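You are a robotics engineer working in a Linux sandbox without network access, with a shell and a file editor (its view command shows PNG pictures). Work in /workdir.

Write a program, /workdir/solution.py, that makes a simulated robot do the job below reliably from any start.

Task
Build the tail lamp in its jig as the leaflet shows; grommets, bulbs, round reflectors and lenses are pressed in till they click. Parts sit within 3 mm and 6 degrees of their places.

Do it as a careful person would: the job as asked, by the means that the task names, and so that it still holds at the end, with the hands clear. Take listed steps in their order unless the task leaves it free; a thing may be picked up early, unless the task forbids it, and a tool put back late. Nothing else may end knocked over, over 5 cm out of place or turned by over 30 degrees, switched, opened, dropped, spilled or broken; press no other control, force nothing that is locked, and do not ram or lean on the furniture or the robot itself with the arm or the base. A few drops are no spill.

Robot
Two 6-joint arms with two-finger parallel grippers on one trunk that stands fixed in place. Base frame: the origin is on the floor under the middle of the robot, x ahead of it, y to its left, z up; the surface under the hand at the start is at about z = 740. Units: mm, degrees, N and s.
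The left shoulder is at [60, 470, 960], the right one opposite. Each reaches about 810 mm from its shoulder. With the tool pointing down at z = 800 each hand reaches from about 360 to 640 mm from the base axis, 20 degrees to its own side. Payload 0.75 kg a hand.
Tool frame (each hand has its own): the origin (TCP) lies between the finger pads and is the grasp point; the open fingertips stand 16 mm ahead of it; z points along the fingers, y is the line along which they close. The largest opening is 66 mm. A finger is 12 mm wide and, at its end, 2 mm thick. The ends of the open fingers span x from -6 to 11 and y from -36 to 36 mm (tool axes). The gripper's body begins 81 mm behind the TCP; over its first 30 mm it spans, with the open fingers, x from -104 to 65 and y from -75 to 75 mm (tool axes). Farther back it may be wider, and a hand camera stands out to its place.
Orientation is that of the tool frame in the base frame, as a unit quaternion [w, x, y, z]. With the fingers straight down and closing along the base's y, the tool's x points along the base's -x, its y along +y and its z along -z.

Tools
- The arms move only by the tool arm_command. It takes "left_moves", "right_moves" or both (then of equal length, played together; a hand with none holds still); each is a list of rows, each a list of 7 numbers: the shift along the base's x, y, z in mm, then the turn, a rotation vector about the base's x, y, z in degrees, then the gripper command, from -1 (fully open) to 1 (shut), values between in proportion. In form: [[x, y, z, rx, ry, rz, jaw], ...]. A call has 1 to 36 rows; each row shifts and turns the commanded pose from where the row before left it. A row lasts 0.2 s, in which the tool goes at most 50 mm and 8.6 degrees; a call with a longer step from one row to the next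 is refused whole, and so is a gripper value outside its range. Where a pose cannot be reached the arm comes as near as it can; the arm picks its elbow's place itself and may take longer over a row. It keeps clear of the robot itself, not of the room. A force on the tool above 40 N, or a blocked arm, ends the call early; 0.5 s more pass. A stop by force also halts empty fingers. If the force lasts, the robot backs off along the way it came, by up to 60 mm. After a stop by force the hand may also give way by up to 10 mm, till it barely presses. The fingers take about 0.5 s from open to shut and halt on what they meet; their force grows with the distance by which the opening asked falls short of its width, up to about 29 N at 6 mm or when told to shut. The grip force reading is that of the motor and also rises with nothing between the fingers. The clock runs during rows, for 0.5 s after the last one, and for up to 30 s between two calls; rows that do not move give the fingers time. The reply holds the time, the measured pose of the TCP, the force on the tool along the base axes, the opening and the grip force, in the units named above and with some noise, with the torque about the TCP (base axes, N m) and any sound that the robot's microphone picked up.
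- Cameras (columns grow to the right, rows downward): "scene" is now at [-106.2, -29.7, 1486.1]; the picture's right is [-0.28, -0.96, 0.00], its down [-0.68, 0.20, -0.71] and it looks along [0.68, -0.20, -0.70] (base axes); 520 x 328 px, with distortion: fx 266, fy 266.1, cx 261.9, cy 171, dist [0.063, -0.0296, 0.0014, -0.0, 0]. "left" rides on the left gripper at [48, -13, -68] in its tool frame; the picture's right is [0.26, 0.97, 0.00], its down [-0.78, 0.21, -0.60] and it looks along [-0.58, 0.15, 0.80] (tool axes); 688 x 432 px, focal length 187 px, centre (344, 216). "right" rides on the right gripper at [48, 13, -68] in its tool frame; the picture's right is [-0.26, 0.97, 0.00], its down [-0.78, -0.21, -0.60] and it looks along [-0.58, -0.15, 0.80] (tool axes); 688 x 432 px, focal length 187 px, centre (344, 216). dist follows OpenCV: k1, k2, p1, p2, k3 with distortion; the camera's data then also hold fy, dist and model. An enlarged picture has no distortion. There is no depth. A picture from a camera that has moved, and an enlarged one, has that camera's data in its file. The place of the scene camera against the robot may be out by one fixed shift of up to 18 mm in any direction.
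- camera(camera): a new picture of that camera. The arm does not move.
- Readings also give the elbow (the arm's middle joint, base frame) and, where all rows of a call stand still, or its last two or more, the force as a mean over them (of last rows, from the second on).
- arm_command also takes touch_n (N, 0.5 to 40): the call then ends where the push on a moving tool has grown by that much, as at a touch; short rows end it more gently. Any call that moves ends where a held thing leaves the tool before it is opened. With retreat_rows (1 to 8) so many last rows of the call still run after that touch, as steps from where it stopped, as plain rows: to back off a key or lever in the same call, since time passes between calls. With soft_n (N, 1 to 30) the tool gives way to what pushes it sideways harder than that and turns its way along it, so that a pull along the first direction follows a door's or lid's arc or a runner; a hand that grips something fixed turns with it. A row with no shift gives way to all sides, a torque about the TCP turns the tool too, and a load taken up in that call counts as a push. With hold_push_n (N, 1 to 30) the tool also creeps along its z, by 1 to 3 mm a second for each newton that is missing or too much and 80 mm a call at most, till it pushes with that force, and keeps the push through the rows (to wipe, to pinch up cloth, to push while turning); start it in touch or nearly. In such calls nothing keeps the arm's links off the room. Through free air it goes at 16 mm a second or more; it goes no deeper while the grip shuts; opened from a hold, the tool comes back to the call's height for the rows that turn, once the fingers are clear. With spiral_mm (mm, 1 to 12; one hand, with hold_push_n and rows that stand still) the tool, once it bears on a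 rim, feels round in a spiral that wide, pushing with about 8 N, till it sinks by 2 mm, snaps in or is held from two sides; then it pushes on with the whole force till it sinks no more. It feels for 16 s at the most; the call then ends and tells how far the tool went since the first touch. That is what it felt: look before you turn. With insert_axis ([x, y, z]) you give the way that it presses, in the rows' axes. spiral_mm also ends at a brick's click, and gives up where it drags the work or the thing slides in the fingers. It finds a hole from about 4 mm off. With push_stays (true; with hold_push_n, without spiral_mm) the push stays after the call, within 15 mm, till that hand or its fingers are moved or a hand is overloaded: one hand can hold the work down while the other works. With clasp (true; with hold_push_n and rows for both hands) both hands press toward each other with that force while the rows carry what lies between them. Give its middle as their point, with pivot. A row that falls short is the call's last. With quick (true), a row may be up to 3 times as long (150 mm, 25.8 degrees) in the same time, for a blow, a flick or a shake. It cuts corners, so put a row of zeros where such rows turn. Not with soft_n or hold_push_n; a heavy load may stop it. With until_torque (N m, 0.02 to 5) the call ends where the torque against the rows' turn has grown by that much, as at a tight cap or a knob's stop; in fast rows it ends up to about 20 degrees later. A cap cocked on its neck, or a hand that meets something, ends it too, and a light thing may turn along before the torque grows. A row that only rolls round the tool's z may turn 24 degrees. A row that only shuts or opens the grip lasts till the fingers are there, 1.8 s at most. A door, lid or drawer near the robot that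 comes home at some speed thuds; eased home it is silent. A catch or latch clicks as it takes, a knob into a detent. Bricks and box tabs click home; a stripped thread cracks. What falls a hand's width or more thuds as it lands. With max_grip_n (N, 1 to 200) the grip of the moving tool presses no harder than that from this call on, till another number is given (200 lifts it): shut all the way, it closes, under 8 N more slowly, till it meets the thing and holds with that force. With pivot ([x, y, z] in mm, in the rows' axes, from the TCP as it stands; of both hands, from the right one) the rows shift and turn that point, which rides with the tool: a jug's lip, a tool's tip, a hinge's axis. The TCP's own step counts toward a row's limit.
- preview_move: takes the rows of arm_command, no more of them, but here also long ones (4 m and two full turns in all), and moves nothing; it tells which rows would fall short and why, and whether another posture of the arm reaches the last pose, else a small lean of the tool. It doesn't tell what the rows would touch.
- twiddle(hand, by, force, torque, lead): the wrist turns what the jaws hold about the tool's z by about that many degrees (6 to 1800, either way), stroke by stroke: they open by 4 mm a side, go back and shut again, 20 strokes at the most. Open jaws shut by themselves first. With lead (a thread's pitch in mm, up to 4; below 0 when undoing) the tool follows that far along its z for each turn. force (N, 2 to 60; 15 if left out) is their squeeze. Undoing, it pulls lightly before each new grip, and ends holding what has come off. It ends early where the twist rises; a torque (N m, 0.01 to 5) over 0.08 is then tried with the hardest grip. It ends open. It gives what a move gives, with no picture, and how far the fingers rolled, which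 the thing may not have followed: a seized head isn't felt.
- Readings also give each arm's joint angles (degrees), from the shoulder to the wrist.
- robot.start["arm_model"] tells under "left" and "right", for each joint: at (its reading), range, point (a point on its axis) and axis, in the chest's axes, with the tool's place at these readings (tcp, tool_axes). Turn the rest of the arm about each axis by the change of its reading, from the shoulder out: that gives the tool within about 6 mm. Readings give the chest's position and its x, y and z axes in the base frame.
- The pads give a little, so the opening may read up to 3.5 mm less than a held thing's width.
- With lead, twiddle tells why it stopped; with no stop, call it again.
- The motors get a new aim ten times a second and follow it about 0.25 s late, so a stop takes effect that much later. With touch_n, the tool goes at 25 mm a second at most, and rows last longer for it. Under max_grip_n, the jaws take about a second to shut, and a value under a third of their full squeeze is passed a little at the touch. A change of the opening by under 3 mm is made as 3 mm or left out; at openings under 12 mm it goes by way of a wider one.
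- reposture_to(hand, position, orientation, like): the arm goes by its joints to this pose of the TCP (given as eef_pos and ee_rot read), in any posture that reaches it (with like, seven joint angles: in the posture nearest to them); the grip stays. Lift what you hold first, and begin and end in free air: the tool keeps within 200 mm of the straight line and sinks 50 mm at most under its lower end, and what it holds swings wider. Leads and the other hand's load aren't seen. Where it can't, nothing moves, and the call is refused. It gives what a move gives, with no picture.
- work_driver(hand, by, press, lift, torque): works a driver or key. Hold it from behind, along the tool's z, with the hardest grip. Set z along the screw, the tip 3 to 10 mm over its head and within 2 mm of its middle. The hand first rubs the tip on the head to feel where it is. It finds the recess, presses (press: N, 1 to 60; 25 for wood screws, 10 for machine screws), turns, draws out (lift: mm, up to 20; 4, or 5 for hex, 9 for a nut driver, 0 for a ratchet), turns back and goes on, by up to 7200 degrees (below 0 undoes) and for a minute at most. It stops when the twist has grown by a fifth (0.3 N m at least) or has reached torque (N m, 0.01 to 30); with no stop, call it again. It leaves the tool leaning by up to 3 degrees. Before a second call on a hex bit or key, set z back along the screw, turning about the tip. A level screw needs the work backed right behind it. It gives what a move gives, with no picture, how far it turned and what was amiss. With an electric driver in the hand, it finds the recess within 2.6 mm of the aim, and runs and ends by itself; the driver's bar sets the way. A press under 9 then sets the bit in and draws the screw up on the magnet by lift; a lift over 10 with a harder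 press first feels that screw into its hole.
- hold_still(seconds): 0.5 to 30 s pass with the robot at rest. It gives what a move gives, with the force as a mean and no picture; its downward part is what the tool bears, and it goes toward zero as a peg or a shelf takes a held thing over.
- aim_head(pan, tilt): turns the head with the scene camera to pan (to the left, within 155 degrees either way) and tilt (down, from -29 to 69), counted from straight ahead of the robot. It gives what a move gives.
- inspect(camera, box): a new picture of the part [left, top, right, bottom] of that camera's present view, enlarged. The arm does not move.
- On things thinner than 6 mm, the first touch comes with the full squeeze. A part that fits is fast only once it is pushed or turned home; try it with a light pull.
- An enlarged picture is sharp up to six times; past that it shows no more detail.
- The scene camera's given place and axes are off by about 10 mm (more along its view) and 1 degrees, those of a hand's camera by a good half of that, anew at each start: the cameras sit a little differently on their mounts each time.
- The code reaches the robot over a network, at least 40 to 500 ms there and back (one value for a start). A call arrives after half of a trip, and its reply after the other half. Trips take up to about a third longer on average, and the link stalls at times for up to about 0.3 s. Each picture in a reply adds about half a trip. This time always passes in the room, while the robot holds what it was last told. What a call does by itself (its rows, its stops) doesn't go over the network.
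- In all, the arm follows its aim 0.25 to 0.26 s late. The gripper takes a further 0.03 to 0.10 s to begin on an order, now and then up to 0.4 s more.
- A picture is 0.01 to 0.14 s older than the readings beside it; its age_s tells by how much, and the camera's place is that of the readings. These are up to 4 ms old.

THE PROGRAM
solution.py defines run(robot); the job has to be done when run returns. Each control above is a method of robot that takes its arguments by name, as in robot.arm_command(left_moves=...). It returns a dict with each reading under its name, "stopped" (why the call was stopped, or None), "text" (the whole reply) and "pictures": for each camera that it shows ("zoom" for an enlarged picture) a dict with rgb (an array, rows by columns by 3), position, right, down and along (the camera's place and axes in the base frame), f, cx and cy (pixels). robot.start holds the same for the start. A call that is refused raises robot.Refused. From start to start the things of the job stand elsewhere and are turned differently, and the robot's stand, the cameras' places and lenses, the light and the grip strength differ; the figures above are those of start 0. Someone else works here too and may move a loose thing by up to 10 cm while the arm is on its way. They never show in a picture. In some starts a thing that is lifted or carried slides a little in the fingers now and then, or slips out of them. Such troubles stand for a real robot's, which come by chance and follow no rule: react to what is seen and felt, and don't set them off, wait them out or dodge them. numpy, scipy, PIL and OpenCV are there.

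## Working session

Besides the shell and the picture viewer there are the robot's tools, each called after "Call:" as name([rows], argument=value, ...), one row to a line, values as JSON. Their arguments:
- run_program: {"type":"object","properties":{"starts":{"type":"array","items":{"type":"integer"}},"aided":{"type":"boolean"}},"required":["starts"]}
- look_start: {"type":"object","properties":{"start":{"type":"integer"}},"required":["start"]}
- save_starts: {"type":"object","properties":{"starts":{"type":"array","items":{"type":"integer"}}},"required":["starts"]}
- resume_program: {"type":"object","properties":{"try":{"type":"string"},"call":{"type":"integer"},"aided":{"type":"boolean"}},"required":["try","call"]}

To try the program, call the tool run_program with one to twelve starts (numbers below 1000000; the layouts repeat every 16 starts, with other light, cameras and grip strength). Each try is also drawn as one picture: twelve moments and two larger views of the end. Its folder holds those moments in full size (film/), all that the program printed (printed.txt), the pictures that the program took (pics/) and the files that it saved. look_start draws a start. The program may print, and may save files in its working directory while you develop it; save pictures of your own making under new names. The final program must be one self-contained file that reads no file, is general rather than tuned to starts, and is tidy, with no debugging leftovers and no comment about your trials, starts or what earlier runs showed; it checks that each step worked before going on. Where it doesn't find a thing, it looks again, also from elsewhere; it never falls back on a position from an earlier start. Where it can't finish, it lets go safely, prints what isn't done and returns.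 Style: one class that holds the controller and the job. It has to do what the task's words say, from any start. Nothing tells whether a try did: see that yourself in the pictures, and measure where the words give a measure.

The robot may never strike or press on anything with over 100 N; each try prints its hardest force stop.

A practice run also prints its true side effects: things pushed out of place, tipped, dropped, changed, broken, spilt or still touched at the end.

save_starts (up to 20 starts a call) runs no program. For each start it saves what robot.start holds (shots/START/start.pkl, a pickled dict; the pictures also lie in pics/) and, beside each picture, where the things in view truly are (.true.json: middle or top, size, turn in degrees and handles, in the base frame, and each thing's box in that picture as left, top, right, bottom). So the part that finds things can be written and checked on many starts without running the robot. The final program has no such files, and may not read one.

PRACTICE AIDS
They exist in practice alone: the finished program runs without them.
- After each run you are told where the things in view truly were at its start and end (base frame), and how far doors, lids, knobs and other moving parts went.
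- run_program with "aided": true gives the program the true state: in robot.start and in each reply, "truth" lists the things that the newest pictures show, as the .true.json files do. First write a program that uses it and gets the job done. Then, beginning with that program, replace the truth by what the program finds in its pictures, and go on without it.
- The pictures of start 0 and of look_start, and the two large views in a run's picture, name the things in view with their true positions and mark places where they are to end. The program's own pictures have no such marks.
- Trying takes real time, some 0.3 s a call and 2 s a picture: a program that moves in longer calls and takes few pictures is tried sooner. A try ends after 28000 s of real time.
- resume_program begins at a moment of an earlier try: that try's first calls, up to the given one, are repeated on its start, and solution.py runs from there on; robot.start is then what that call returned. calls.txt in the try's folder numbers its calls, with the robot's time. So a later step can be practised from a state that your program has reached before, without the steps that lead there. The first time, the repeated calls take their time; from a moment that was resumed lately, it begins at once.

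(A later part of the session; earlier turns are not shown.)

```bash
cd /workdir && cat src/c_vis*
```

```text
# ---------------------------------------------------------------- outlines in pictures
# Poses here are in the camera's frame. `blockers` are (shape, pose) pairs that may hide a thing, and
# `around` gives them for any pose of that thing.


def project(view, points):
    return view.f * points[..., :2] / np.maximum(points[..., 2:], 1) + view.centre


def hidden(points, blockers):
    """Which of the points lie behind a solid."""
    out, distance = np.zeros(len(points), bool), norm(points, axis=1)
    for shape, T in blockers:
        eye, rays = inv(T)[:3, 3], unit(points) @ T[:3, :3]
        centres = np.array([solid.centre for solid in shape]) - eye
        grazed = (centres ** 2).sum(1) - (rays @ centres.T) ** 2 < [solid.radius ** 2 for solid in shape]
        for k in np.flatnonzero(grazed.any(0)):
            solid, near = shape[k], np.flatnonzero(grazed[:, k] & ~out)
            height = ((solid.quads[:, 0] - eye) * solid.normals).sum(1)
            front = height < 0
            if len(near) and front.any():
                Q = solid.quads[front] - eye
                fans = np.cross(Q, np.roll(Q, -1, 1)).transpose(1, 2, 0)
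                i, j = np.nonzero((rays[near] @ fans <= 1e-6).all(0))
                depth = height[front][j] / np.minimum((rays[near[i]] * solid.normals[front][j]).sum(1), -1e-9)
                out[near[i[depth < distance[near[i]] - 0.8]]] = True
    return out


def visible(view, points, blockers):
    """Indices of the points that show in the picture."""
    uv = project(view, points)
    inside = np.flatnonzero((points[:, 2] > 15) & (uv > 3).all(1) & (uv < view.size - 4).all(1))
    return inside[~hidden(points[inside], blockers)]


def outline(view, shape, T, blockers=(), step=6):
    """Points and directions (in the thing's frame) along its visible edges, and their spacing in pixels."""
    eye, ends = inv(T)[:3, 3], []
    for solid in shape:
        facing = (((eye - solid.quads[:, 0]) * solid.normals).sum(1) > 0)[solid.sides]
        ends.append(solid.ends[(facing[:, 0] != facing[:, 1]) | (facing[:, 0] & solid.sharp)])
    ends = np.concatenate(ends)
    E = apply(T, ends)
    length = norm(unit(E[:, 0]) - unit(E[:, 1]), axis=1) * view.f + 1e-6
    total = np.cumsum(length)
    step = min(step, total[-1] / 200)
    at = np.arange(step / 2, total[-1], step)
    i = np.searchsorted(total, at)
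    t, d = 1 - (total[i] - at) / length[i], norm(E[i], axis=2)
    t = t * d[:, 0] / (t * d[:, 0] + (1 - t) * d[:, 1])
    along = ends[i, 1] - ends[i, 0]
    points = ends[i, 0] + t[:, None] * along
    seen = visible(view, apply(T, points), [*blockers, (shape, T)])
    return points[seen], unit(along[seen]), step


def edge_normals(view, T, points, along):
    uv = project(view, apply(T, points))
    tangent = unit(project(view, apply(T, points + 0.1 * along)) - uv)
    return uv, np.c_[-tangent[:, 1], tangent[:, 0]]


def edge_motion(view, T, points, normals):
    """Pixels that each point moves along its normal for a small step of the thing."""
    C = apply(T, points)
    g = view.f / C[:, 2:] * np.c_[normals, -(normals * C[:, :2]).sum(1) / C[:, 2]] @ T[:3, :3]
    return np.c_[g, np.radians(np.cross(points, g))]


def make_view(camera, rgb, f, cx, cy):
    """A picture with its gradients and, for twelve edge directions, the distance to the nearest such edge."""
    image = cv2.GaussianBlur(np.log(rgb.astype('f4') + 25), (0, 0), 0.9)
    gx, gy = cv2.Sobel(image, -1, 1, 0) / 8, cv2.Sobel(image, -1, 0, 1) / 8
    xx, yy, xy = (gx * gx).sum(2), (gy * gy).sum(2), (gx * gy).sum(2)
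    angle, size = 0.5 * np.arctan2(2 * xy, xx - yy), np.sqrt(xx + yy) * 1e4
    edges = cv2.Canny((size * np.cos(angle)).astype('i2'), (size * np.sin(angle)).astype('i2'), 300, 600,
                      L2gradient=True) > 0
    layers = [~(edges & (np.abs(np.cos(angle - k * np.pi / 12)) > 0.96)) for k in range(12)]
    distances = [cv2.distanceTransform(layer.astype('u1'), cv2.DIST_L2, 3).clip(0, 255).round().astype('u1')
                 for layer in layers]
    return Record(camera=camera, rgb=rgb, f=f, centre=np.array([cx, cy]) - 0.5, size=np.array(rgb.shape[1::-1]),
                  gradients=(gx, gy), distances=np.array(distances))


def nearest_edges(view, uv, normals, reach, faint=0.022):
    """For each outline point the offset to the best picture edge along its normal, and how clean that edge is."""
    s = np.arange(-reach - 1, reach + 1.1, 0.5)
    at = (uv[:, None] + s[:, None] * normals[:, None]).astype('f4')
    aside = np.c_[normals[:, 1], -normals[:, 0]].astype('f4')[:, None]
    gx, gy = (sum(cv2.remap(g, at + k * aside, None, cv2.INTER_CUBIC) for k in (-1.5, 0, 1.5)) / 3
              for g in view.gradients)
    a, b = normals[:, 0, None, None], normals[:, 1, None, None]
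    across, along = norm(gx * a + gy * b, axis=2), norm(gx * b - gy * a, axis=2)
    middle = across[:, 1:-1]
    clean = np.maximum(middle - 1.5 * along[:, 1:-1], 0)
    good = clean ** 2 / (clean ** 2 + faint ** 2) * (middle >= across[:, :-2]) * (middle > across[:, 2:])
    k = (good * clean ** 0.3 * np.exp(-1.5 * (s[1:-1] / reach) ** 2)).argmax(1)
    i = np.arange(len(k))
    before, peak, after = across[i, k], across[i, k + 1], across[i, k + 2]
    fine = 0.25 * (after - before) / np.maximum(2 * peak - before - after, 1e-6)
    return s[k + 1] + fine.clip(-0.25, 0.25), good[i, k]


def search(view, shape, T, around, spread, count=5000):
    """The three poses within about `spread` (a covariance's root) of T whose outline lies best on picture edges."""
    points, along, _ = outline(view, shape, T, around(T))
    if len(points) < 8:
        return [T]
    pick = np.linspace(0, len(points) - 1, min(len(points), 110)).astype(int)
    points = points[pick]
    uv, normals = edge_normals(view, T, points, along[pick])
    width, height = view.size
    layer = np.round(bearing(normals) / 15).astype(int) % 12 * height * width
    Ju, Jv = (edge_motion(view, T, points, normals * 0 + axis) @ spread for axis in np.eye(2))
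    metric = (Ju.T @ Ju + Jv.T @ Jv) / len(points)
    random = np.random.default_rng(0)
    Z = random.standard_normal((count, 6)) * np.linspace(0, 1.5, count)[:, None] ** 0.3
    for blur, keep in zip(np.geomspace(max(np.sqrt(np.trace(metric)) / 5, 2.5), 1.5, 5), (40, 20, 12, 8, 3)):
        u, v = uv[:, 0] + 0.5 + Z @ Ju.T, uv[:, 1] + 0.5 + Z @ Jv.T
        d = view.distances.ravel()[layer + v.clip(0, height - 1).astype(int) * width + u.clip(0, width - 1).astype(int)]
        Z = Z[np.argsort(0.004 * (Z ** 2).sum(1) - (1 / (1 + (d / blur) ** 2)).mean(1))[:1000]]
        best = []
        while len(Z) and len(best) < keep:
            best.append(Z[0])
            Z = Z[((Z - Z[0]) @ metric * (Z - Z[0])).sum(1) > (1.5 * blur) ** 2]
        jitter = np.linalg.cholesky(inv(metric / (0.6 * blur) ** 2 + 4 * np.eye(6)))
        Z = np.repeat(best, count // 2 // len(best), 0)
        Z = np.vstack([best, Z + random.standard_normal(Z.shape) @ jitter.T])
    return [nudge(T, spread @ z) for z in best]


def refine(view, model, T, around, spread):
    """Draws an outline onto the picture's edges; gives the pose, the share that matches and the information won."""
    start, prior = T, inv(spread @ spread.T)
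    free = np.array([1, 1, 1, 1, 1, model.radius > 40])
    for reach in (5, 3.5, 2.5, 2):
        points, along, spacing = outline(view, model.shape, T, around(T))
        if len(points) < 12:
            return Record(T=start, score=0, length=0, information=np.zeros((6, 6)))
        uv, normals = edge_normals(view, T, points, along)
        offset, good = nearest_edges(view, uv, normals, reach)
        J, back, step = edge_motion(view, T, points, normals) * free, gap(T, start), np.zeros(6)
        for scale in reach * np.array([1, 0.6, 0.4, 0.35]):
            weight = good / (1 + ((offset - J @ step) / scale) ** 2) ** 2 / scale ** 2 / (1 + good.sum() / 15)
            step = np.linalg.solve(J.T * weight @ J + prior, J.T @ (weight * offset) + prior @ back)
        T = nudge(T, step)
    noise = np.hypot(0.45, 0.09 * view.f / apply(T, points)[:, 2])
    weight = good / (1 + ((offset - J @ step) / (1.5 * noise)) ** 4)
    information = J.T * (weight / noise ** 2) @ J / (1 + weight.sum() / 10)
    doubt = np.r_[points.mean(0) - inv(T)[:3, 3], 0, 0, 0] * 0.15 / norm(points.std(0))  # size tells distance poorly
    information -= np.outer(information @ doubt, information @ doubt) / (1 + doubt @ information @ doubt)
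    return Record(T=T, score=weight.sum() / (len(weight) + 5), length=len(weight) * spacing, information=information)


def locate(view, model, T, around, spread):
    fits = [refine(view, model, guess, around, spread) for guess in search(view, model.shape, T, around, spread)]
    return max(fits, key=lambda fit: fit.score - 0.003 * (np.linalg.solve(spread, gap(T, fit.T)) ** 2).sum())


def spin_votes(view, model, T, blockers):
    """How well a bulb's flat base matches the picture at each spin, in steps of three degrees."""
    votes, tolerance = np.zeros(60), max(1, 0.22 * view.f / T[2, 3])
    for k in range(60):
        U = T @ turn(z=3 * k)
        points, along, _ = outline(view, model.shape[-1:], U, [*blockers, (model.shape, U)], 2)
        if len(points):
            offset, good = nearest_edges(view, *edge_normals(view, U, points, along), 4, 0.012)
            votes[k] = (good / (1 + (offset / tolerance) ** 2)).sum() / (len(points) + 15)
    return 2 * votes + np.roll(votes, 1) + np.roll(votes, -1)


def stitch(tiles):
    """Joins enlarged pictures of one camera, evening out their exposure; gives rgb, f, cx and cy."""
    f, (height, width) = tiles[0]['f'], tiles[0]['rgb'].shape[:2]
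    cx, cy = (max(tile[key] for tile in tiles) for key in ('cx', 'cy'))
    size = int(cx - min(tile['cx'] for tile in tiles) + width), int(cy - min(tile['cy'] for tile in tiles) + height)
    total, weight = np.zeros((*size[::-1], 3), 'f4'), np.zeros((*size[::-1], 1), 'f4')
    feather = np.outer(*[np.minimum(np.arange(n), np.arange(n)[::-1]).clip(0.01, 8) for n in (height, width)])
    for tile in tiles:
        k = f / tile['f']
        M = np.array([[k, 0, cx - 0.5 - k * (tile['cx'] - 0.5)], [0, k, cy - 0.5 - k * (tile['cy'] - 0.5)]])
        image = cv2.warpAffine(tile['rgb'].astype('f4'), M, size, flags=cv2.INTER_CUBIC, borderMode=cv2.BORDER_REPLICATE)
        share = cv2.warpAffine(feather.astype('f4'), M, size)[..., None]
        both = ((share > 1) & (weight > 1))[..., 0]
        if both.any():
            image *= np.median(total[both] / weight[both] / np.maximum(image[both], 1), axis=0)
        total += share * image
        weight += share
    return (total / np.maximum(weight, 1e-6)).clip(0, 255).astype('u1'), f, cx, cy


# ---------------------------------------------------------------- colours

BENCH_GREEN = 116, 149, 127
# Lowest and highest log(red / green), log(blue / green) and log(green), each less that of the green bench.
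COLOURS = {
    'bench': ((-0.15, -0.08, -1.2), (0.1, 0.08, 0.4)),
    'wood': ((0.36, -0.21, -0.6), (0.47, -0.07, 0.5)),
    'brown': ((0.62, -0.2, -0.9), (0.84, -0.04, -0.2)),
    'dark': ((0.16, -0.02, -3), (0.4, 0.26, -0.5)),
    'white': ((0.2, 0.02, 0.2), (0.35, 0.2, 2)),
    'chrome': ((0.14, -0.03, -0.5), (0.35, 0.2, 2)),
    'brass': ((0.28, -1, -0.7), (0.52, -0.27, 0.5)),
    'amber': ((0.53, -3, -0.6), (1, -0.26, 0.6)),
    'red': ((0.88, -0.2, -1.5), (3, 0.3, 0.3)),
}


def colour_maps(rgb):
    """For each colour, how well every pixel matches it (0 to 1)."""
    log = np.log(cv2.GaussianBlur(rgb.astype('f4'), (0, 0), 1) + 8)
    green = log[..., 1] - np.maximum(log[..., 0], log[..., 2] - 0.05) > 0.08
    bench = np.median(log[green], 0) if green.mean() > 0.03 else np.log(np.float32(BENCH_GREEN))
    r, g, b = np.moveaxis(log - bench, 2, 0)
    hue = np.dstack([r - g, b - g, g])
    margin = np.float32([0.05, 0.05, 0.12])
    return {name: (1 - np.maximum(low - hue, hue - high) / margin).min(2).clip(0, 1).astype('f2')
            for name, (low, high) in zip(COLOURS, np.float32(list(COLOURS.values())))}


def sample(image, uv):
    u, v = np.moveaxis(np.round(uv).astype(int), -1, 0)
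    return image[v.clip(0, image.shape[0] - 1), u.clip(0, image.shape[1] - 1)]


def skin(view, model, T, blockers):
    """Pixels spread over those visible faces of a thing that have its main colour."""
    solids = [solid for solid in model.shape if solid.colour == model.colour]
    quads = np.concatenate([solid.quads for solid in solids])
    weight = (np.concatenate([solid.areas for solid in solids]) @ inv(T)[:3, 3]).clip(0)
    random = np.random.default_rng(0)
    mix = random.dirichlet([0.5] * 4, 80)[..., None]
    points = apply(T, (quads[random.choice(len(quads), 80, p=weight / weight.sum())] * mix).sum(1))
    return project(view, points[visible(view, points, [*blockers, (model.shape, T)])])


def silhouette(view, things, grow):
    mask = np.zeros(view.size[::-1], 'u1')
    for shape, T in things:
        for solid in shape:
            hull = cv2.convexHull(project(view, apply(T, solid.points)).round().astype('i4'))
            cv2.fillConvexPoly(mask, hull, 1)
            cv2.polylines(mask, [hull], True, 1, 2 * round(grow) + 1)
    return mask


def disc(radius):
    span = np.arange(-int(radius), int(radius) + 1)
    return (np.hypot(span, span[:, None]) <= radius + 0.3).astype('u1')


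def blobs(image, radius, count):
    """Centres of the strongest patches of about that radius."""
    k = max(1, int(radius / 6))
    small = cv2.resize(image.astype('f4'), None, fx=1 / k, fy=1 / k, interpolation=cv2.INTER_AREA)
    inner, outer = (cv2.GaussianBlur(small, (0, 0), s * radius / k) for s in (0.45, 0.9))
    response, centres = inner - 0.9 * outer, []
    for _ in range(count):
        _, peak, _, at = cv2.minMaxLoc(response)
        if peak < 0.08:
            break
        centres.append((np.array(at) + 0.5) * k - 0.5)
        cv2.circle(response, at, int(1.1 * radius / k), 0, -1)
    return centres


def slide(view, model, T, blockers, colour):
    """Shifts a guess a little across the picture, to where edges and colour match best."""
    points, along, _ = outline(view, model.shape, T, blockers, 30)
    patch, reach = skin(view, model, T, blockers), 0.4 * model.radius * view.f / T[2, 3]
    if len(points) < 12 or len(patch) < 8:
        return 0, T
    uv, normals = edge_normals(view, T, points, along)
    grid = np.mgrid[-1:1:15j, -1:1:15j].reshape(2, -1).T[:, None] * reach
    u, v = np.moveaxis((uv + grid + 0.5).clip(0, view.size - 1).astype(int), -1, 0)
    d = view.distances[np.round(bearing(normals) / 15).astype(int) % 12, v, u]
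    score = (1 / (1 + (d / max(2, reach / 7)) ** 2)).mean(1) + 0.5 * sample(colour, patch + grid).mean(1)
    return score.max(), shift(*grid[score.argmax(), 0] * T[2, 3] / view.f) @ T
```

```bash
cd /workdir && cat src/d_class*
```

```text
# ---------------------------------------------------------------- the controller and the job

PARK = {'left': [200, 620, 1060], 'right': [230, -480, 1080]}
GRID = np.array([180, -820])  # the corner of the 1 mm maps of the bench
GRID_SIZE = 700, 1500
MARGINS = 0, 1.5, 3, 5
REGRASP = 4  # the cost of putting a part down and taking it anew
SLIDE = 3  # and that of sliding the jig
FRICTION = np.array([0.28, 0.66, 0.46, 0.15, 0.12, 0.3])  # degrees by which a moving joint trails its aim
DROOP = np.array([0, 1.07, 0.91, 0, -0.23, 0])  # degrees by which the joints hang off their aim at mid reach
SAG = np.array([0.63, 1.43, 0.2, 0.3])  # and how that grows with their levers
SEEK = [(0, 0)] * 2 + [(1 + k / 4.3) * rot([0, 0, 137.5 * k])[0, :2] for k in range(7)]  # the tries round a seat
WOBBLE = np.array([0.8, 0.8, 0.8, 0.25, 0.25, 0.25])  # what the arm model leaves unexplained


def cells(pitch, z):
    """The points of a map of the bench, at that pitch and height."""
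    x, y = np.mgrid[:GRID_SIZE[0]:pitch, :GRID_SIZE[1]:pitch]
    return np.dstack([x + GRID[0], y + GRID[1], 0 * x + z])


class Setback(Exception):
    """A step did not work; it may be tried again after a fresh look."""


class LampBuilder:
    def __init__(self, robot):
        self.robot, self.reply = robot, robot.start
        self.frames, self.covariance = [], np.zeros((0, 0))
        scene = self.reply['pictures']['scene']
        self.head = self.add_frame([12, 12, 12, 1, 1, 1], f=scene['f'], centre=np.array([scene['cx'], scene['cy']]),
                                   size=np.array(scene['rgb'].shape[1::-1]), aimed=False)
        self.arms = {hand: self.add_arm(hand) for hand in HANDS}
        self.things = [self.add_frame(np.ones(6), name=name, model=KINDS[name], found=False, seat=None, votes=0,
                                      tried=[])
                       for name in (*FIXTURES, 'housing', *(name for name, _ in SEATS))]
        self.jig, *self.trays, self.housing = self.things[:4]
        self.seats = [Record(name='housing', T=NEST, parent=self.jig, part=None)]
        self.seats += [Record(name=name, T=T, parent=self.housing, part=None) for name, T in SEATS]
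        self.grasps = {name: grasps(name) for name in HANDLING}
        self.jig_placed = False
        self.clicks = 0  # catches heard to take since the last part was fitted, less those heard to come loose
        self.mirages = []  # where a part seemed to be, but a close look did not show it
        self.clutter = np.zeros(GRID_SIZE, 'f4')
        self.bench = np.zeros(GRID_SIZE, 'u1')
        self.lane = np.zeros(GRID_SIZE, 'u1')  # what is kept free for sliding the jig
        self.overview, self.wall = None, GRID[1]

    # ------------------------------------------------------------ the filter

    def add_frame(self, spread, parent=None, T=np.eye(4), **traits):
        n = len(self.covariance)
        frame = Record(T=T, parent=parent, at=slice(n, n + len(spread)), J=np.eye(6), errors=None, **traits)
        self.covariance = np.pad(self.covariance, (0, len(spread)))
        self.covariance[frame.at, frame.at] = np.diag(np.square(spread))
        self.frames.append(frame)
        return frame

    def add_arm(self, hand):
        base = self.add_frame([2, 2, 2.5, 0.1, 0.1, 0.1])
        links = self.add_frame([1, 1, 1.5, 2.5, 2.5, 3, 0.5, 0.5, 0.7, 0.7], base, hand=hand)
        links.errors = np.zeros(10)
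        tool = self.add_frame(WOBBLE, links)
        picture = self.reply['pictures'][hand]
        camera = self.add_frame([3.5, 3.5, 4.5, 0.35, 0.35, 0.35], tool, MOUNT[hand], f=picture['f'],
                                size=np.array(picture['rgb'].shape[1::-1]))
        arm = Record(hand=hand, links=links, tool=tool, camera=camera, jaw=self.reply[hand + '_opening'], held=None,
                     width=0, origin=None, parked=False, calibrated=False, astray=False)
        links.joints = inverse(hand, self.reading(hand))
        arm.aim = forward(hand, self.balance(links.joints))
        self.bend(links)
        return arm

    def reading(self, hand):
        w, x, y, z = self.reply[hand + '_ee_rot']
        return pose(self.reply[hand + '_eef_pos'], Rotation.from_quat([x, y, z, w]).as_matrix())

    @staticmethod
    def error_terms(joints):
        """How an arm's ten errors, an offset for each joint and a sag for four, add to the joint readings."""
        shoulder, forearm, roll, pitch = np.radians([joints[1] + 11, joints[1] + joints[2], joints[3], joints[4]])
        hand = np.sin(forearm) * np.cos(pitch) + np.cos(forearm) * np.cos(roll) * np.sin(pitch)
        elbow = np.sin(forearm) + 0.25 * hand
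        levers = [0, 1.5 * np.sin(shoulder) + elbow - 1.8, elbow - 0.9, -np.sin(forearm) * np.sin(roll) * np.sin(pitch),
                  np.sin(forearm) * np.cos(roll) * np.cos(pitch) + np.cos(forearm) * np.sin(pitch), 0]
        return np.c_[np.eye(6), np.diag(levers)[:, 1:5]]

    def bend(self, links):
        terms = self.error_terms(links.joints)
        links.T, J = chain(links.hand, links.joints + terms @ links.errors)
        links.J = J @ terms

    def follow(self, arm, T):
        """Takes in a new reading of a tool's pose; the unexplained error fades with the distance moved."""
        joints, at = inverse(arm.hand, T), arm.tool.at
        kept = np.exp(-norm((joints - arm.links.joints) / [25, 25, 40, 60, 60, 90]) - 0.02)
        arm.links.joints = joints
        self.bend(arm.links)
        arm.tool.T = nudge(np.eye(4), kept * gap(np.eye(4), arm.tool.T))
        self.covariance[at] *= kept
        self.covariance[:, at] *= kept
        self.covariance[at, at] += np.diag(WOBBLE ** 2 * (1 - kept ** 2))

    def world(self, frame):
        return self.world(frame.parent) @ frame.T if frame else np.eye(4)

    def middle(self, thing):
        return apply(self.world(thing), thing.model.centre)

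    def relative(self, viewer, frame):
        """The pose of a frame as seen from another, and how it changes with the filter's state."""
        W, H = self.world(frame), np.zeros((6, len(self.covariance)))
        for sign, link in ((1, frame), (-1, viewer)):
            while link:
                H[:, link.at] += sign * adjoint(inv(W) @ self.world(link)) @ link.J
                link = link.parent
        return inv(self.world(viewer)) @ W, H

    def fuse(self, viewer, frame, seen, information):
        """Takes in one measurement of a frame's pose as seen from another; a big surprise is blamed on that frame."""
        values, vectors = np.linalg.eigh(information)
        root, done = (vectors * np.sqrt(values.clip(0))).T, np.zeros(len(self.covariance))
        T, H = self.relative(viewer, frame)
        if self.surprise(root @ gap(T, seen), root @ H) > 30:
            self.covariance[frame.at, frame.at] += np.outer(gap(T, seen), gap(T, seen))
        for _ in range(3):
            T, H = self.relative(viewer, frame)
            H = root @ H
            gain = self.covariance @ H.T @ inv(H @ self.covariance @ H.T + np.eye(6))
            step = gain @ (H @ done - root @ gap(seen, T)) - done
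            done += step
            for link in self.frames:
                if link.errors is None:
                    link.T = nudge(link.T, step[link.at])
                else:
                    link.errors += step[link.at]
                    self.bend(link)
        self.covariance -= gain @ H @ self.covariance
        self.covariance = (self.covariance + self.covariance.T) / 2

    def surprise(self, residual, H):
        return residual @ np.linalg.solve(H @ self.covariance @ H.T + np.eye(6), residual)

    def loosen(self, thing, spread, about=None):
        """Adds doubt to a thing's pose, in the axes of the world pose `about` (else the base's, at its middle)."""
        A = adjoint(inv(self.world(thing)) @ (pose(self.middle(thing)) if about is None else about)) * spread
        self.covariance[thing.at, thing.at] += A @ A.T

    def assume(self, thing, T, spread, parent=None):
        """Forgets a thing's past and takes it to be about there."""
        thing.T, thing.parent, thing.found = T, parent, True
        self.covariance[thing.at] = self.covariance[:, thing.at] = 0
        self.loosen(thing, spread)

    def attach(self, thing, parent):
        """From now on the thing moves with that frame."""
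        thing.T, H = self.relative(parent, thing)
        thing.parent = parent
        self.covariance[thing.at] = H @ self.covariance
        self.covariance[:, thing.at] = self.covariance @ H.T

    # ------------------------------------------------------------ seeing

    @staticmethod
    def camera_pose(picture):
        U, _, V = np.linalg.svd(np.c_[picture['right'], picture['down'], picture['along']])
        return pose(picture['position'], U @ V)

    def known(self, *but):
        return [thing for thing in self.things if thing.found and not any(thing is other for other in but)]

    def surroundings(self, view, thing, T):
        """What may hide a thing that is expected at T, as a function of where in the picture it proves to be."""
        eye, centre = inv(self.world(view.camera)), apply(T, thing.model.centre)
        riding = [(finger_shape(self.reply[arm.hand + '_opening']), inv(arm.camera.T))
                  for arm in self.arms.values() if arm.camera is view.camera]
        standing, raised = [], apply(inv(eye) @ T, thing.model.points)[:, 2].min() > BENCH + 4
        for other in self.known(thing):
            U = eye @ self.world(other)
            at = apply(U, other.model.centre)
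            if other.parent is view.camera.parent is not None:
                riding.append((other.model.shape, U))
            elif norm(np.cross(at, unit(centre))) < other.model.radius + thing.model.radius + 10:
                standing.append((other.model.shape[int(other.name in FIXTURES and raised):], U))
        if view.camera is self.head:
            return lambda _: standing
        return lambda now: riding + [(shape, now @ inv(T) @ U if thing.model.radius > 60 else
                                      pose(apply(now, thing.model.centre) - centre) @ U) for shape, U in standing]

    def blockers(self, view, thing, T):
        return self.surroundings(view, thing, T)(T)

    def assembly(self, thing):
        """A thing's model together with the parts that have clicked into it."""
        latched = [seat for seat in self.seats if seat.part and seat.parent is thing and HANDLING[seat.name].clicks]
        return kind(thing.model.shape + [loft(solid.colour, apply(seat.T, solid.rings))
                                         for seat in latched for solid in seat.part.model.shape])

    def sighting(self, view, frame, model=None):
        """Fits a thing's outline, or that of a model which nothing hides, near where it is expected."""
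        T, H = self.relative(view.camera, frame)
        spread = np.linalg.cholesky(2 * H @ self.covariance @ H.T + np.diag([0.2] * 3 + [0.05] * 3))
        around = (lambda _: []) if model else self.surroundings(view, frame, T)
        return locate(view, model or self.assembly(frame), T, around, spread)

    def observe(self, view, thing, least=0.35, jump=None, about=None, repeated=False):
        """Looks for a thing where it is expected, and takes the sighting in if the outline matches.

        With `jump` it is also sought that much farther off, in case it has slid or been moved. A `repeated` view
        tells nothing new about a thing that has stayed.
        """
        fit, before = self.sighting(view, thing), self.covariance.copy()
        if jump:
            self.loosen(thing, jump, about)
            wide = self.sighting(view, thing)
            if wide.score > max(fit.score, least) + 0.06:
                fit, repeated = wide, False
            else:
                self.covariance = before
        if fit.score >= least and not repeated:
            self.fuse(view.camera, thing, fit.T, fit.information)
        return fit.score >= least

    def respin(self, view, part):
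        """Turns a bulb about its axis to where the sightings of its flat base agree best."""
        if part.name.endswith('bulb'):
            T = self.relative(view.camera, part)[0]
            weight = 0.3 if view.camera is self.head else 1
            votes = part.votes + weight * spin_votes(view, part.model, T, self.blockers(view, part, T))
            spin = turn(z=(3 * votes.argmax() + 90) % 180 - 90)
            part.votes, part.T = np.roll(votes, -votes.argmax()), part.T @ spin
            self.covariance[part.at] = adjoint(spin).T @ self.covariance[part.at]
            self.covariance[:, part.at] = self.covariance[:, part.at] @ adjoint(spin)

    def look(self, arm, point=None, radius=0):
        """A picture from a hand's camera: all of its view, or enlarged round a point."""
        if point is None:
            picture = self.robot.camera(camera=arm.hand)['pictures'][arm.hand]
        else:
            at, half = apply(inv(self.world(arm.camera)), point), arm.camera.size / 2
            reach = half * np.clip(arm.camera.f * radius * norm(at) / at[2] ** 2 / half[1], 1 / 6, 1)
            centre = (half + arm.camera.f * at[:2] / at[2]).clip(reach, 2 * half - reach)
            box = np.r_[centre - reach, centre + reach].round().astype(int).tolist()
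            picture = self.robot.inspect(camera=arm.hand, box=box)['pictures']['zoom']
        self.follow(arm, self.camera_pose(picture) @ inv(MOUNT[arm.hand]))
        return make_view(arm.camera, *(picture[key] for key in ('rgb', 'f', 'cx', 'cy')))

    def enlarge(self, slopes):
        """An enlarged picture from the head camera, round the ray that has these slopes to the right and down."""
        reach = self.head.f * np.array([0.23, 0.145])
        centre = (self.head.centre + self.head.f * np.array(slopes)).clip(reach, self.head.size - reach)
        box = np.r_[centre - reach, centre + reach].round().astype(int).tolist()
        return self.robot.inspect(camera='scene', box=box)['pictures']['zoom']

    def glance(self, point):
        at = apply(inv(self.world(self.head)), point)
        return make_view(self.head, *stitch([self.enlarge(at[:2] / at[2])]))

    def floor_at(self, point, *but):
        """The height of the bench, tray, jig or housing under a point."""
        height = BENCH
        for thing in self.known(*but):
            if thing.model.radius > 100 and thing.parent in (None, self.jig):
                W = self.world(thing)
                at = tuple(apply(inv(W), point)[:2])
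                for solid in thing.model.shape:
                    if solid.radius > 50 and solid.points[:, 2].max() < 25 and cv2.pointPolygonTest(
                            cv2.convexHull(solid.points[:, :2].astype('f4')), at, True) > -5:
                        height = max(height, W[2, 3] + solid.points[:, 2].max())
        return height

    def on_lamp(self, part):
        at, points = self.relative(self.jig, part)[0][:2, 3], self.jig.model.points[:, :2]
        return self.jig.found and (points.min(0) < at).all() and (at < points.max(0)).all()

    def tray(self, name):
        """The tray that a kind of part comes in."""
        return self.trays[name in ('housing', 'reflector', 'red lens', 'amber lens')]

    def judge(self, view, thing, W, blockers):
        """Fits a thing's outline near a guessed pose and rates the result by edges, colour and the way it lies."""
        model, eye, fixture = thing.model, self.world(view.camera), thing.name in FIXTURES
        tilt, side = 5 if 1 < lean(W) < 179 else 1, 1 + 0.03 * model.radius
        propped = model.radius > 40 and not fixture and (tilt > 1 or (W - self.grounded(view, thing, W))[2, 3] > 3)
        for _ in range(3 if propped else 1):
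            spread = adjoint(inv(W) @ pose(apply(W, model.centre))) * [side, side, 8 if fixture else 3, tilt, tilt, 5]
            if propped:  # it may rest on other parts, anywhere along the line of sight
                spread[:3, 2] = 12 * unit((inv(W) @ eye)[:3, 3] - model.centre)
            fit = locate(view, model, inv(eye) @ W, lambda _: blockers, spread)
            W = eye @ fit.T
        ground, scale = self.grounded(view, thing, W), view.f / fit.T[2, 3]
        fit.world, fit.tilt, fit.propped = W if propped else ground, tilt, propped
        fit.colour = np.r_[sample(view.colours[model.colour], skin(view, model, fit.T, blockers)), 0].mean(dtype=float)
        inner, outer = (silhouette(view, [(model.shape, fit.T)], mm * scale) for mm in (1, 5))
        fit.spill = 0 if fixture else np.r_[view.strange[outer > inner], 0].mean()
        fit.merit = ((fit.score - 0.25) * np.sqrt(fit.length / scale / model.radius / 8) + 0.4 * fit.colour
                     - 0.6 * fit.spill + likelihood(model, fit.world) + self.rib_bonus(view, thing, fit.T))
        if view.camera is not self.head:  # a wrong reading often fits best when sunk into the ground
            fit.merit -= 0.04 * np.clip((ground - W)[2, 3] - 3 - 9 * propped, 0, 7.5)
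        elif thing.name.endswith('bulb'):  # upright, it looks as if it pointed away
            fit.merit += 0.1 * (lean(W) < 8)
        if thing.name == 'grommet':  # the trays' taller holders look much like one
            fit.merit -= any(norm(apply(self.world(tray), solid.centre) - apply(fit.world, model.centre)) < 8
                             for tray in self.trays for solid in tray.model.shape if solid.points[:, 2].max() > 18)
        return fit

    def grounded(self, view, thing, W):
        """Shifts a pose along the line of sight till the thing stands on what is under it."""
        centre, points = apply(W, thing.model.centre), apply(W, thing.model.points)
        ray = centre - self.world(view.camera)[:3, 3]
        ray, low = ray / ray[2], points[:, 2].min()
        if thing.name in FIXTURES:
            return pose(ray * (BENCH - W[2, 3])) @ W
        return pose(ray * (self.floor_at(centre + ray * (BENCH + 9 - low), thing) - low)) @ W

    def recognise(self, view, thing, pixel):
        """The best reading of a patch of colour as this thing, lying in any way."""
        model, eye = thing.model, self.world(view.camera)
        sighted = apply(eye, 500 * np.r_[(pixel - view.centre) / view.f, 1])
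        heart, best = model.centre if model.radius > 40 else model.shape[0].centre, Record(merit=-9, score=0)

        def guess(R):
            return inv(eye) @ self.grounded(view, thing, pose(sighted) @ R @ pose(-heart))

        blockers = self.blockers(view, thing, guess(pose()))
        for group in attitudes(model):
            slid = [slide(view, model, guess(R), blockers, view.colours[model.colour]) for R in group]
            for _, T in sorted(slid, key=lambda item: -item[0] - likelihood(model, eye @ item[1]))[:5]:
                fit = self.judge(view, thing, self.grounded(view, thing, eye @ T), blockers)
                best = max(best, fit, key=lambda option: option.merit)
            if model.radius > 40 and view.camera is self.head and best.score > 0.5:
                break
            if best.score > 0.7 and best.spill < 0.1 and thing.name != 'reflector':
                break
        return best

    def find_board(self, view, thing):
        """Looks for the jig or a tray: a rectangle of its colour with the bench round it."""
        uv = project(view, apply(inv(self.world(view.camera)), cells(4, BENCH + 9)))
        own, green = (((uv > 0) & (uv < view.size)).all(2) * sample(view.colours[name] * view.workplace, uv).astype('f4')
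                      for name in (thing.model.colour, 'bench'))
        near, half = np.moveaxis(np.mgrid[-240:241:4, -240:241:4], 0, 2), np.ptp(thing.model.points[:, :2], axis=0) / 2
        scores, yaws, fits = [], range(0, 180, 3), []
        for yaw in yaws:
            beyond = (abs(near @ rot([0, 0, yaw])[:2, :2]) - half).max(2)
            inside, rim = np.float32(beyond < 0), np.float32(abs(beyond - 8) < 8)
            scores.append(cv2.filter2D(own - 3 * green, -1, inside / inside.sum())
                          + cv2.filter2D(green - own, -1, rim / rim.sum()))
        best = np.max(scores, axis=0)
        for other in self.known():
            if other.name in FIXTURES:
                best[norm(cells(4, 0)[..., :2] - self.middle(other)[:2], axis=2) < 150] = -9
        for _ in range(2):
            i, j = np.unravel_index(best.argmax(), best.shape)
            for yaw in yaws[np.argmax([score[i, j] for score in scores])] + np.array([0, 180]):
                W = pose(cells(4, BENCH)[i, j]) @ turn(z=yaw) @ shift(*-thing.model.centre[:2])
                blockers = self.blockers(view, thing, inv(self.world(view.camera)) @ W)
                fits += [self.judge(view, thing, W, blockers)] * int(best[i, j] > 0.6)
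            cv2.circle(best, (int(j), int(i)), 45, -9, -1)
        if fits:
            facing = 0.15 * (thing is not self.jig)  # a tray's label is more likely to face the robot
            thing.fit = fit = max(fits, key=lambda option: option.merit + facing * option.world[0, 0])
            level = shift(*fit.world[:2, 3], BENCH) @ turn(z=bearing(fit.world[:, 0]))
            self.assume(thing, level, [30, 30, 0.2, 0.05, 0.05, 10])
            self.fuse(view.camera, thing, fit.T, fit.information)

    @staticmethod
    def rib_bonus(view, thing, T):
        """An amber lens is nearly square; its ribs run along its y."""
        if thing.name != 'amber lens' or inv(T)[2, 3] < 60:
            return 0
        top = np.mgrid[-14:14:29j, -14:14:29j, 36:37].reshape(3, -1).T
        uv = project(view, apply(T, top))
        slopes = np.stack([sample(g, uv).sum(1) for g in view.gradients], 1)
        across, along = (np.var((slopes * unit(project(view, apply(T, top + axis)) - uv)).sum(1)) for axis in np.eye(3)[:2])
        return 0.15 * (across - along) / (across + along + 1e-12)

    def candidates(self, view, name, count, *but):
        """Pixels at which a part of that kind may show: patches of its colour that nothing known accounts for."""
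        model, eye = KINDS[name], inv(self.world(view.camera))
        colour = view.colours[model.colour] * self.unexplained(view, model.colour, *but)
        if name == 'bowl':
            colour = np.maximum(colour, 0.7 * view.strange)  # it mirrors all sorts of colours
        if model.radius < 40:
            bulk = np.ones((int(52 * view.scale),) * 2, 'u1')
            colour *= 1 - cv2.morphologyEx(cv2.dilate(view.strange, disc(2)), cv2.MORPH_OPEN, bulk)
        if view.camera is self.head:
            colour *= silhouette(view, [([tube(None, 0, 340, 0, 30)], eye @ self.world(board))
                                        for board in (self.jig, self.tray(name))], 0)
        pixels = blobs(colour * view.workplace, 0.75 * model.radius * view.scale, count)
        if name == 'grommet':
            holes, heads = (project(view, apply(eye @ self.world(self.tray(name)) @ shift(z=z), RINGS)) for z in (0, 5))
            pixels += list(heads[(sample(view.colours['dark'] * view.workplace, holes) > 0.5)
                                 & ((holes > 0) & (holes < view.size)).all(1)])
        return pixels

    def find(self, view, name, least):
        """Looks all over a view for the missing parts of one kind, and adopts readings of at least that merit."""
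        model, tried = KINDS[name], []
        missing = [thing for thing in self.things if thing.name == name and not thing.found]

        def plausible(fit):
            return fit.score > 0.3 and fit.merit > least and all(
                norm(fit.middle - self.middle(other)) > 0.7 * min(model.radius, 30)
                for other in self.known() if other.model.radius < 100)

        while missing:
            for pixel in self.candidates(view, name, len(missing) + (2 if model.radius > 40 else 6)):
                if all(norm(pixel - fit.pixel) > 0.25 * model.radius * view.scale for fit in tried):
                    fit = self.recognise(view, missing[0], pixel)
                    fit.pixel, fit.middle = pixel, apply(fit.world, model.centre)
                    fit.merit -= sum(0.25 for label, spot in self.mirages if label == name and norm(fit.middle - spot) < 15)
                    tried.append(fit)
                    if plausible(fit) and (fit.merit > 0.7 and fit.spill < 0.15 or fit.merit > 0.6 and model.radius > 40):
                        break
            fits = [fit for fit in tried if plausible(fit)]
            if not fits:
                return
            self.adopt(view, missing.pop(0), max(fits, key=lambda option: option.merit))

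    def adopt(self, view, thing, fit):
        """Takes a thing to lie as it was recognised; its height is in doubt where the ground is uneven."""
        W, points, tilt = fit.world, apply(fit.world, thing.model.points), 2 * fit.tilt
        rim = points[cv2.convexHull(points[:, :2].astype('f4'), returnPoints=False).ravel()]
        rim += unit(rim - rim.mean(0)) * 10 * (thing.model.radius < 40)
        floors = [self.floor_at(point, thing) for point in rim[::1 + len(rim) // 8]]
        rough = 0.6 + 0.5 * np.ptp(floors) + 10 * (fit.propped or max(floors) > BENCH + 15)
        rough += 2 * (view.camera is self.head)
        if thing.model.radius > 40 and rough < 3 and lean(W) < 4:
            W, tilt, rough = shift(*W[:2, 3], floors[0]) @ turn(z=bearing(W[:, 0])), 0.4, 0.6
        thing.fit, thing.votes, fit.rough = fit, 0, rough
        self.assume(thing, W, [20, 20, rough, tilt, tilt, 10])
        self.fuse(view.camera, thing, fit.T, fit.information)
        for slot in self.world(self.trays[0]) @ SLOTS:
            if thing.name.endswith('bulb') and lean(W) < 15 and norm(slot[:2, 3] - W[:2, 3]) < 6:
                self.assume(thing, slot, [2, 2, 0.5, 2, 2, 3])
                self.observe(view, thing)
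                thing.votes = 3 * np.cos(np.radians(np.arange(0, 360, 6)))
        self.respin(view, thing)

    def unexplained(self, view, colour, *but):
        """The pixels where no known thing can pass for that colour; those that nothing explains are marked strange."""
        eye = inv(self.world(view.camera))

        def outside(ignored):
            return 1 - silhouette(view, [([solid for solid in thing.model.shape if solid.colour not in ignored],
                                          eye @ self.world(thing)) for thing in self.known(*but)], 1)

        free = outside(('wood', 'brown'))
        view.strange = free * (sum(view.colours[name] for name in ('bench', 'wood', 'brown')) < 0.4)
        return free if colour == 'dark' else outside(('wood', 'brown', 'dark'))

    def take_stock(self, view):
        """Finds everything in the head camera's view: first where it was, then anywhere."""
        view.colours, view.scale = colour_maps(view.rgb), view.f / 930
        green = cv2.morphologyEx((view.colours['bench'] > 0.5).astype('u1'), cv2.MORPH_OPEN, disc(8))
        _, labels, stats, _ = cv2.connectedComponentsWithStats(green)
        view.workplace = np.zeros(green.shape, 'u1')
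        cv2.fillConvexPoly(view.workplace, cv2.convexHull(cv2.findNonZero(green * (stats[labels, 4] > 20000))), 1)
        for thing in self.known():
            if thing.name in FIXTURES:
                for far, turned in ((40, 8), (8, 3)):
                    self.observe(view, thing, 0.3, [far, far, 0, 0, 0, turned], repeated=True)
            elif not thing.parent and not self.on_lamp(thing):
                thing.found = self.observe(view, thing, np.clip(thing.fit.score - 0.15, 0.35, 0.5), repeated=True)
        for thing in (self.jig, *self.trays):
            if not thing.found:
                self.find_board(view, thing)
        for name in ('red lens', 'amber lens', 'housing'):
            self.find(view, name, 0.3)
        for least in (0.6, 0.3):
            for name in ('reflector', 'amber bulb', 'white bulb', 'bowl', 'collar', 'grommet'):
                self.find(view, name, least)
        eye = inv(self.world(self.head))
        explained = silhouette(view, [(thing.model.shape, eye @ self.world(thing)) for thing in self.known()], 4)
        strange = cv2.morphologyEx((view.colours['bench'] < 0.5) * (1 - explained), cv2.MORPH_OPEN, disc(4))
        self.overview = Record(f=view.f, centre=view.centre, size=view.size, workplace=view.workplace,
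                               strange=cv2.morphologyEx(strange, cv2.MORPH_CLOSE, disc(6)))
        self.map_bench()

    def map_bench(self):
        """Maps the bench top up to the wall, and how tall at most the things are that do not belong to the job."""
        view, eye = self.overview, inv(self.world(self.head))
        uv = project(view, apply(eye, cells(2, BENCH)))
        seen = ((uv > 15) & (uv < view.size - 15)).all(2)
        bench = seen & (sample(view.workplace, uv) > 0)
        self.wall = GRID[1] + 2 * np.argmax(bench.sum(0) > 20)
        solid = seen & (np.cumsum(bench.any(1)) > 15)[:, None] & (cells(2, 0)[..., 1] > self.wall + 15)
        height = np.zeros(seen.shape, 'f4')
        for z in range(0, 250, 5):
            solid &= sample(view.strange, project(view, apply(eye, cells(2, BENCH + z)))) > 0
            height[solid] = z
        height[~seen & (cells(2, 0)[..., 0] > 400)] = 250
        self.bench, self.clutter = (a.repeat(2, 0).repeat(2, 1) for a in (bench.astype('u1'), height))
```

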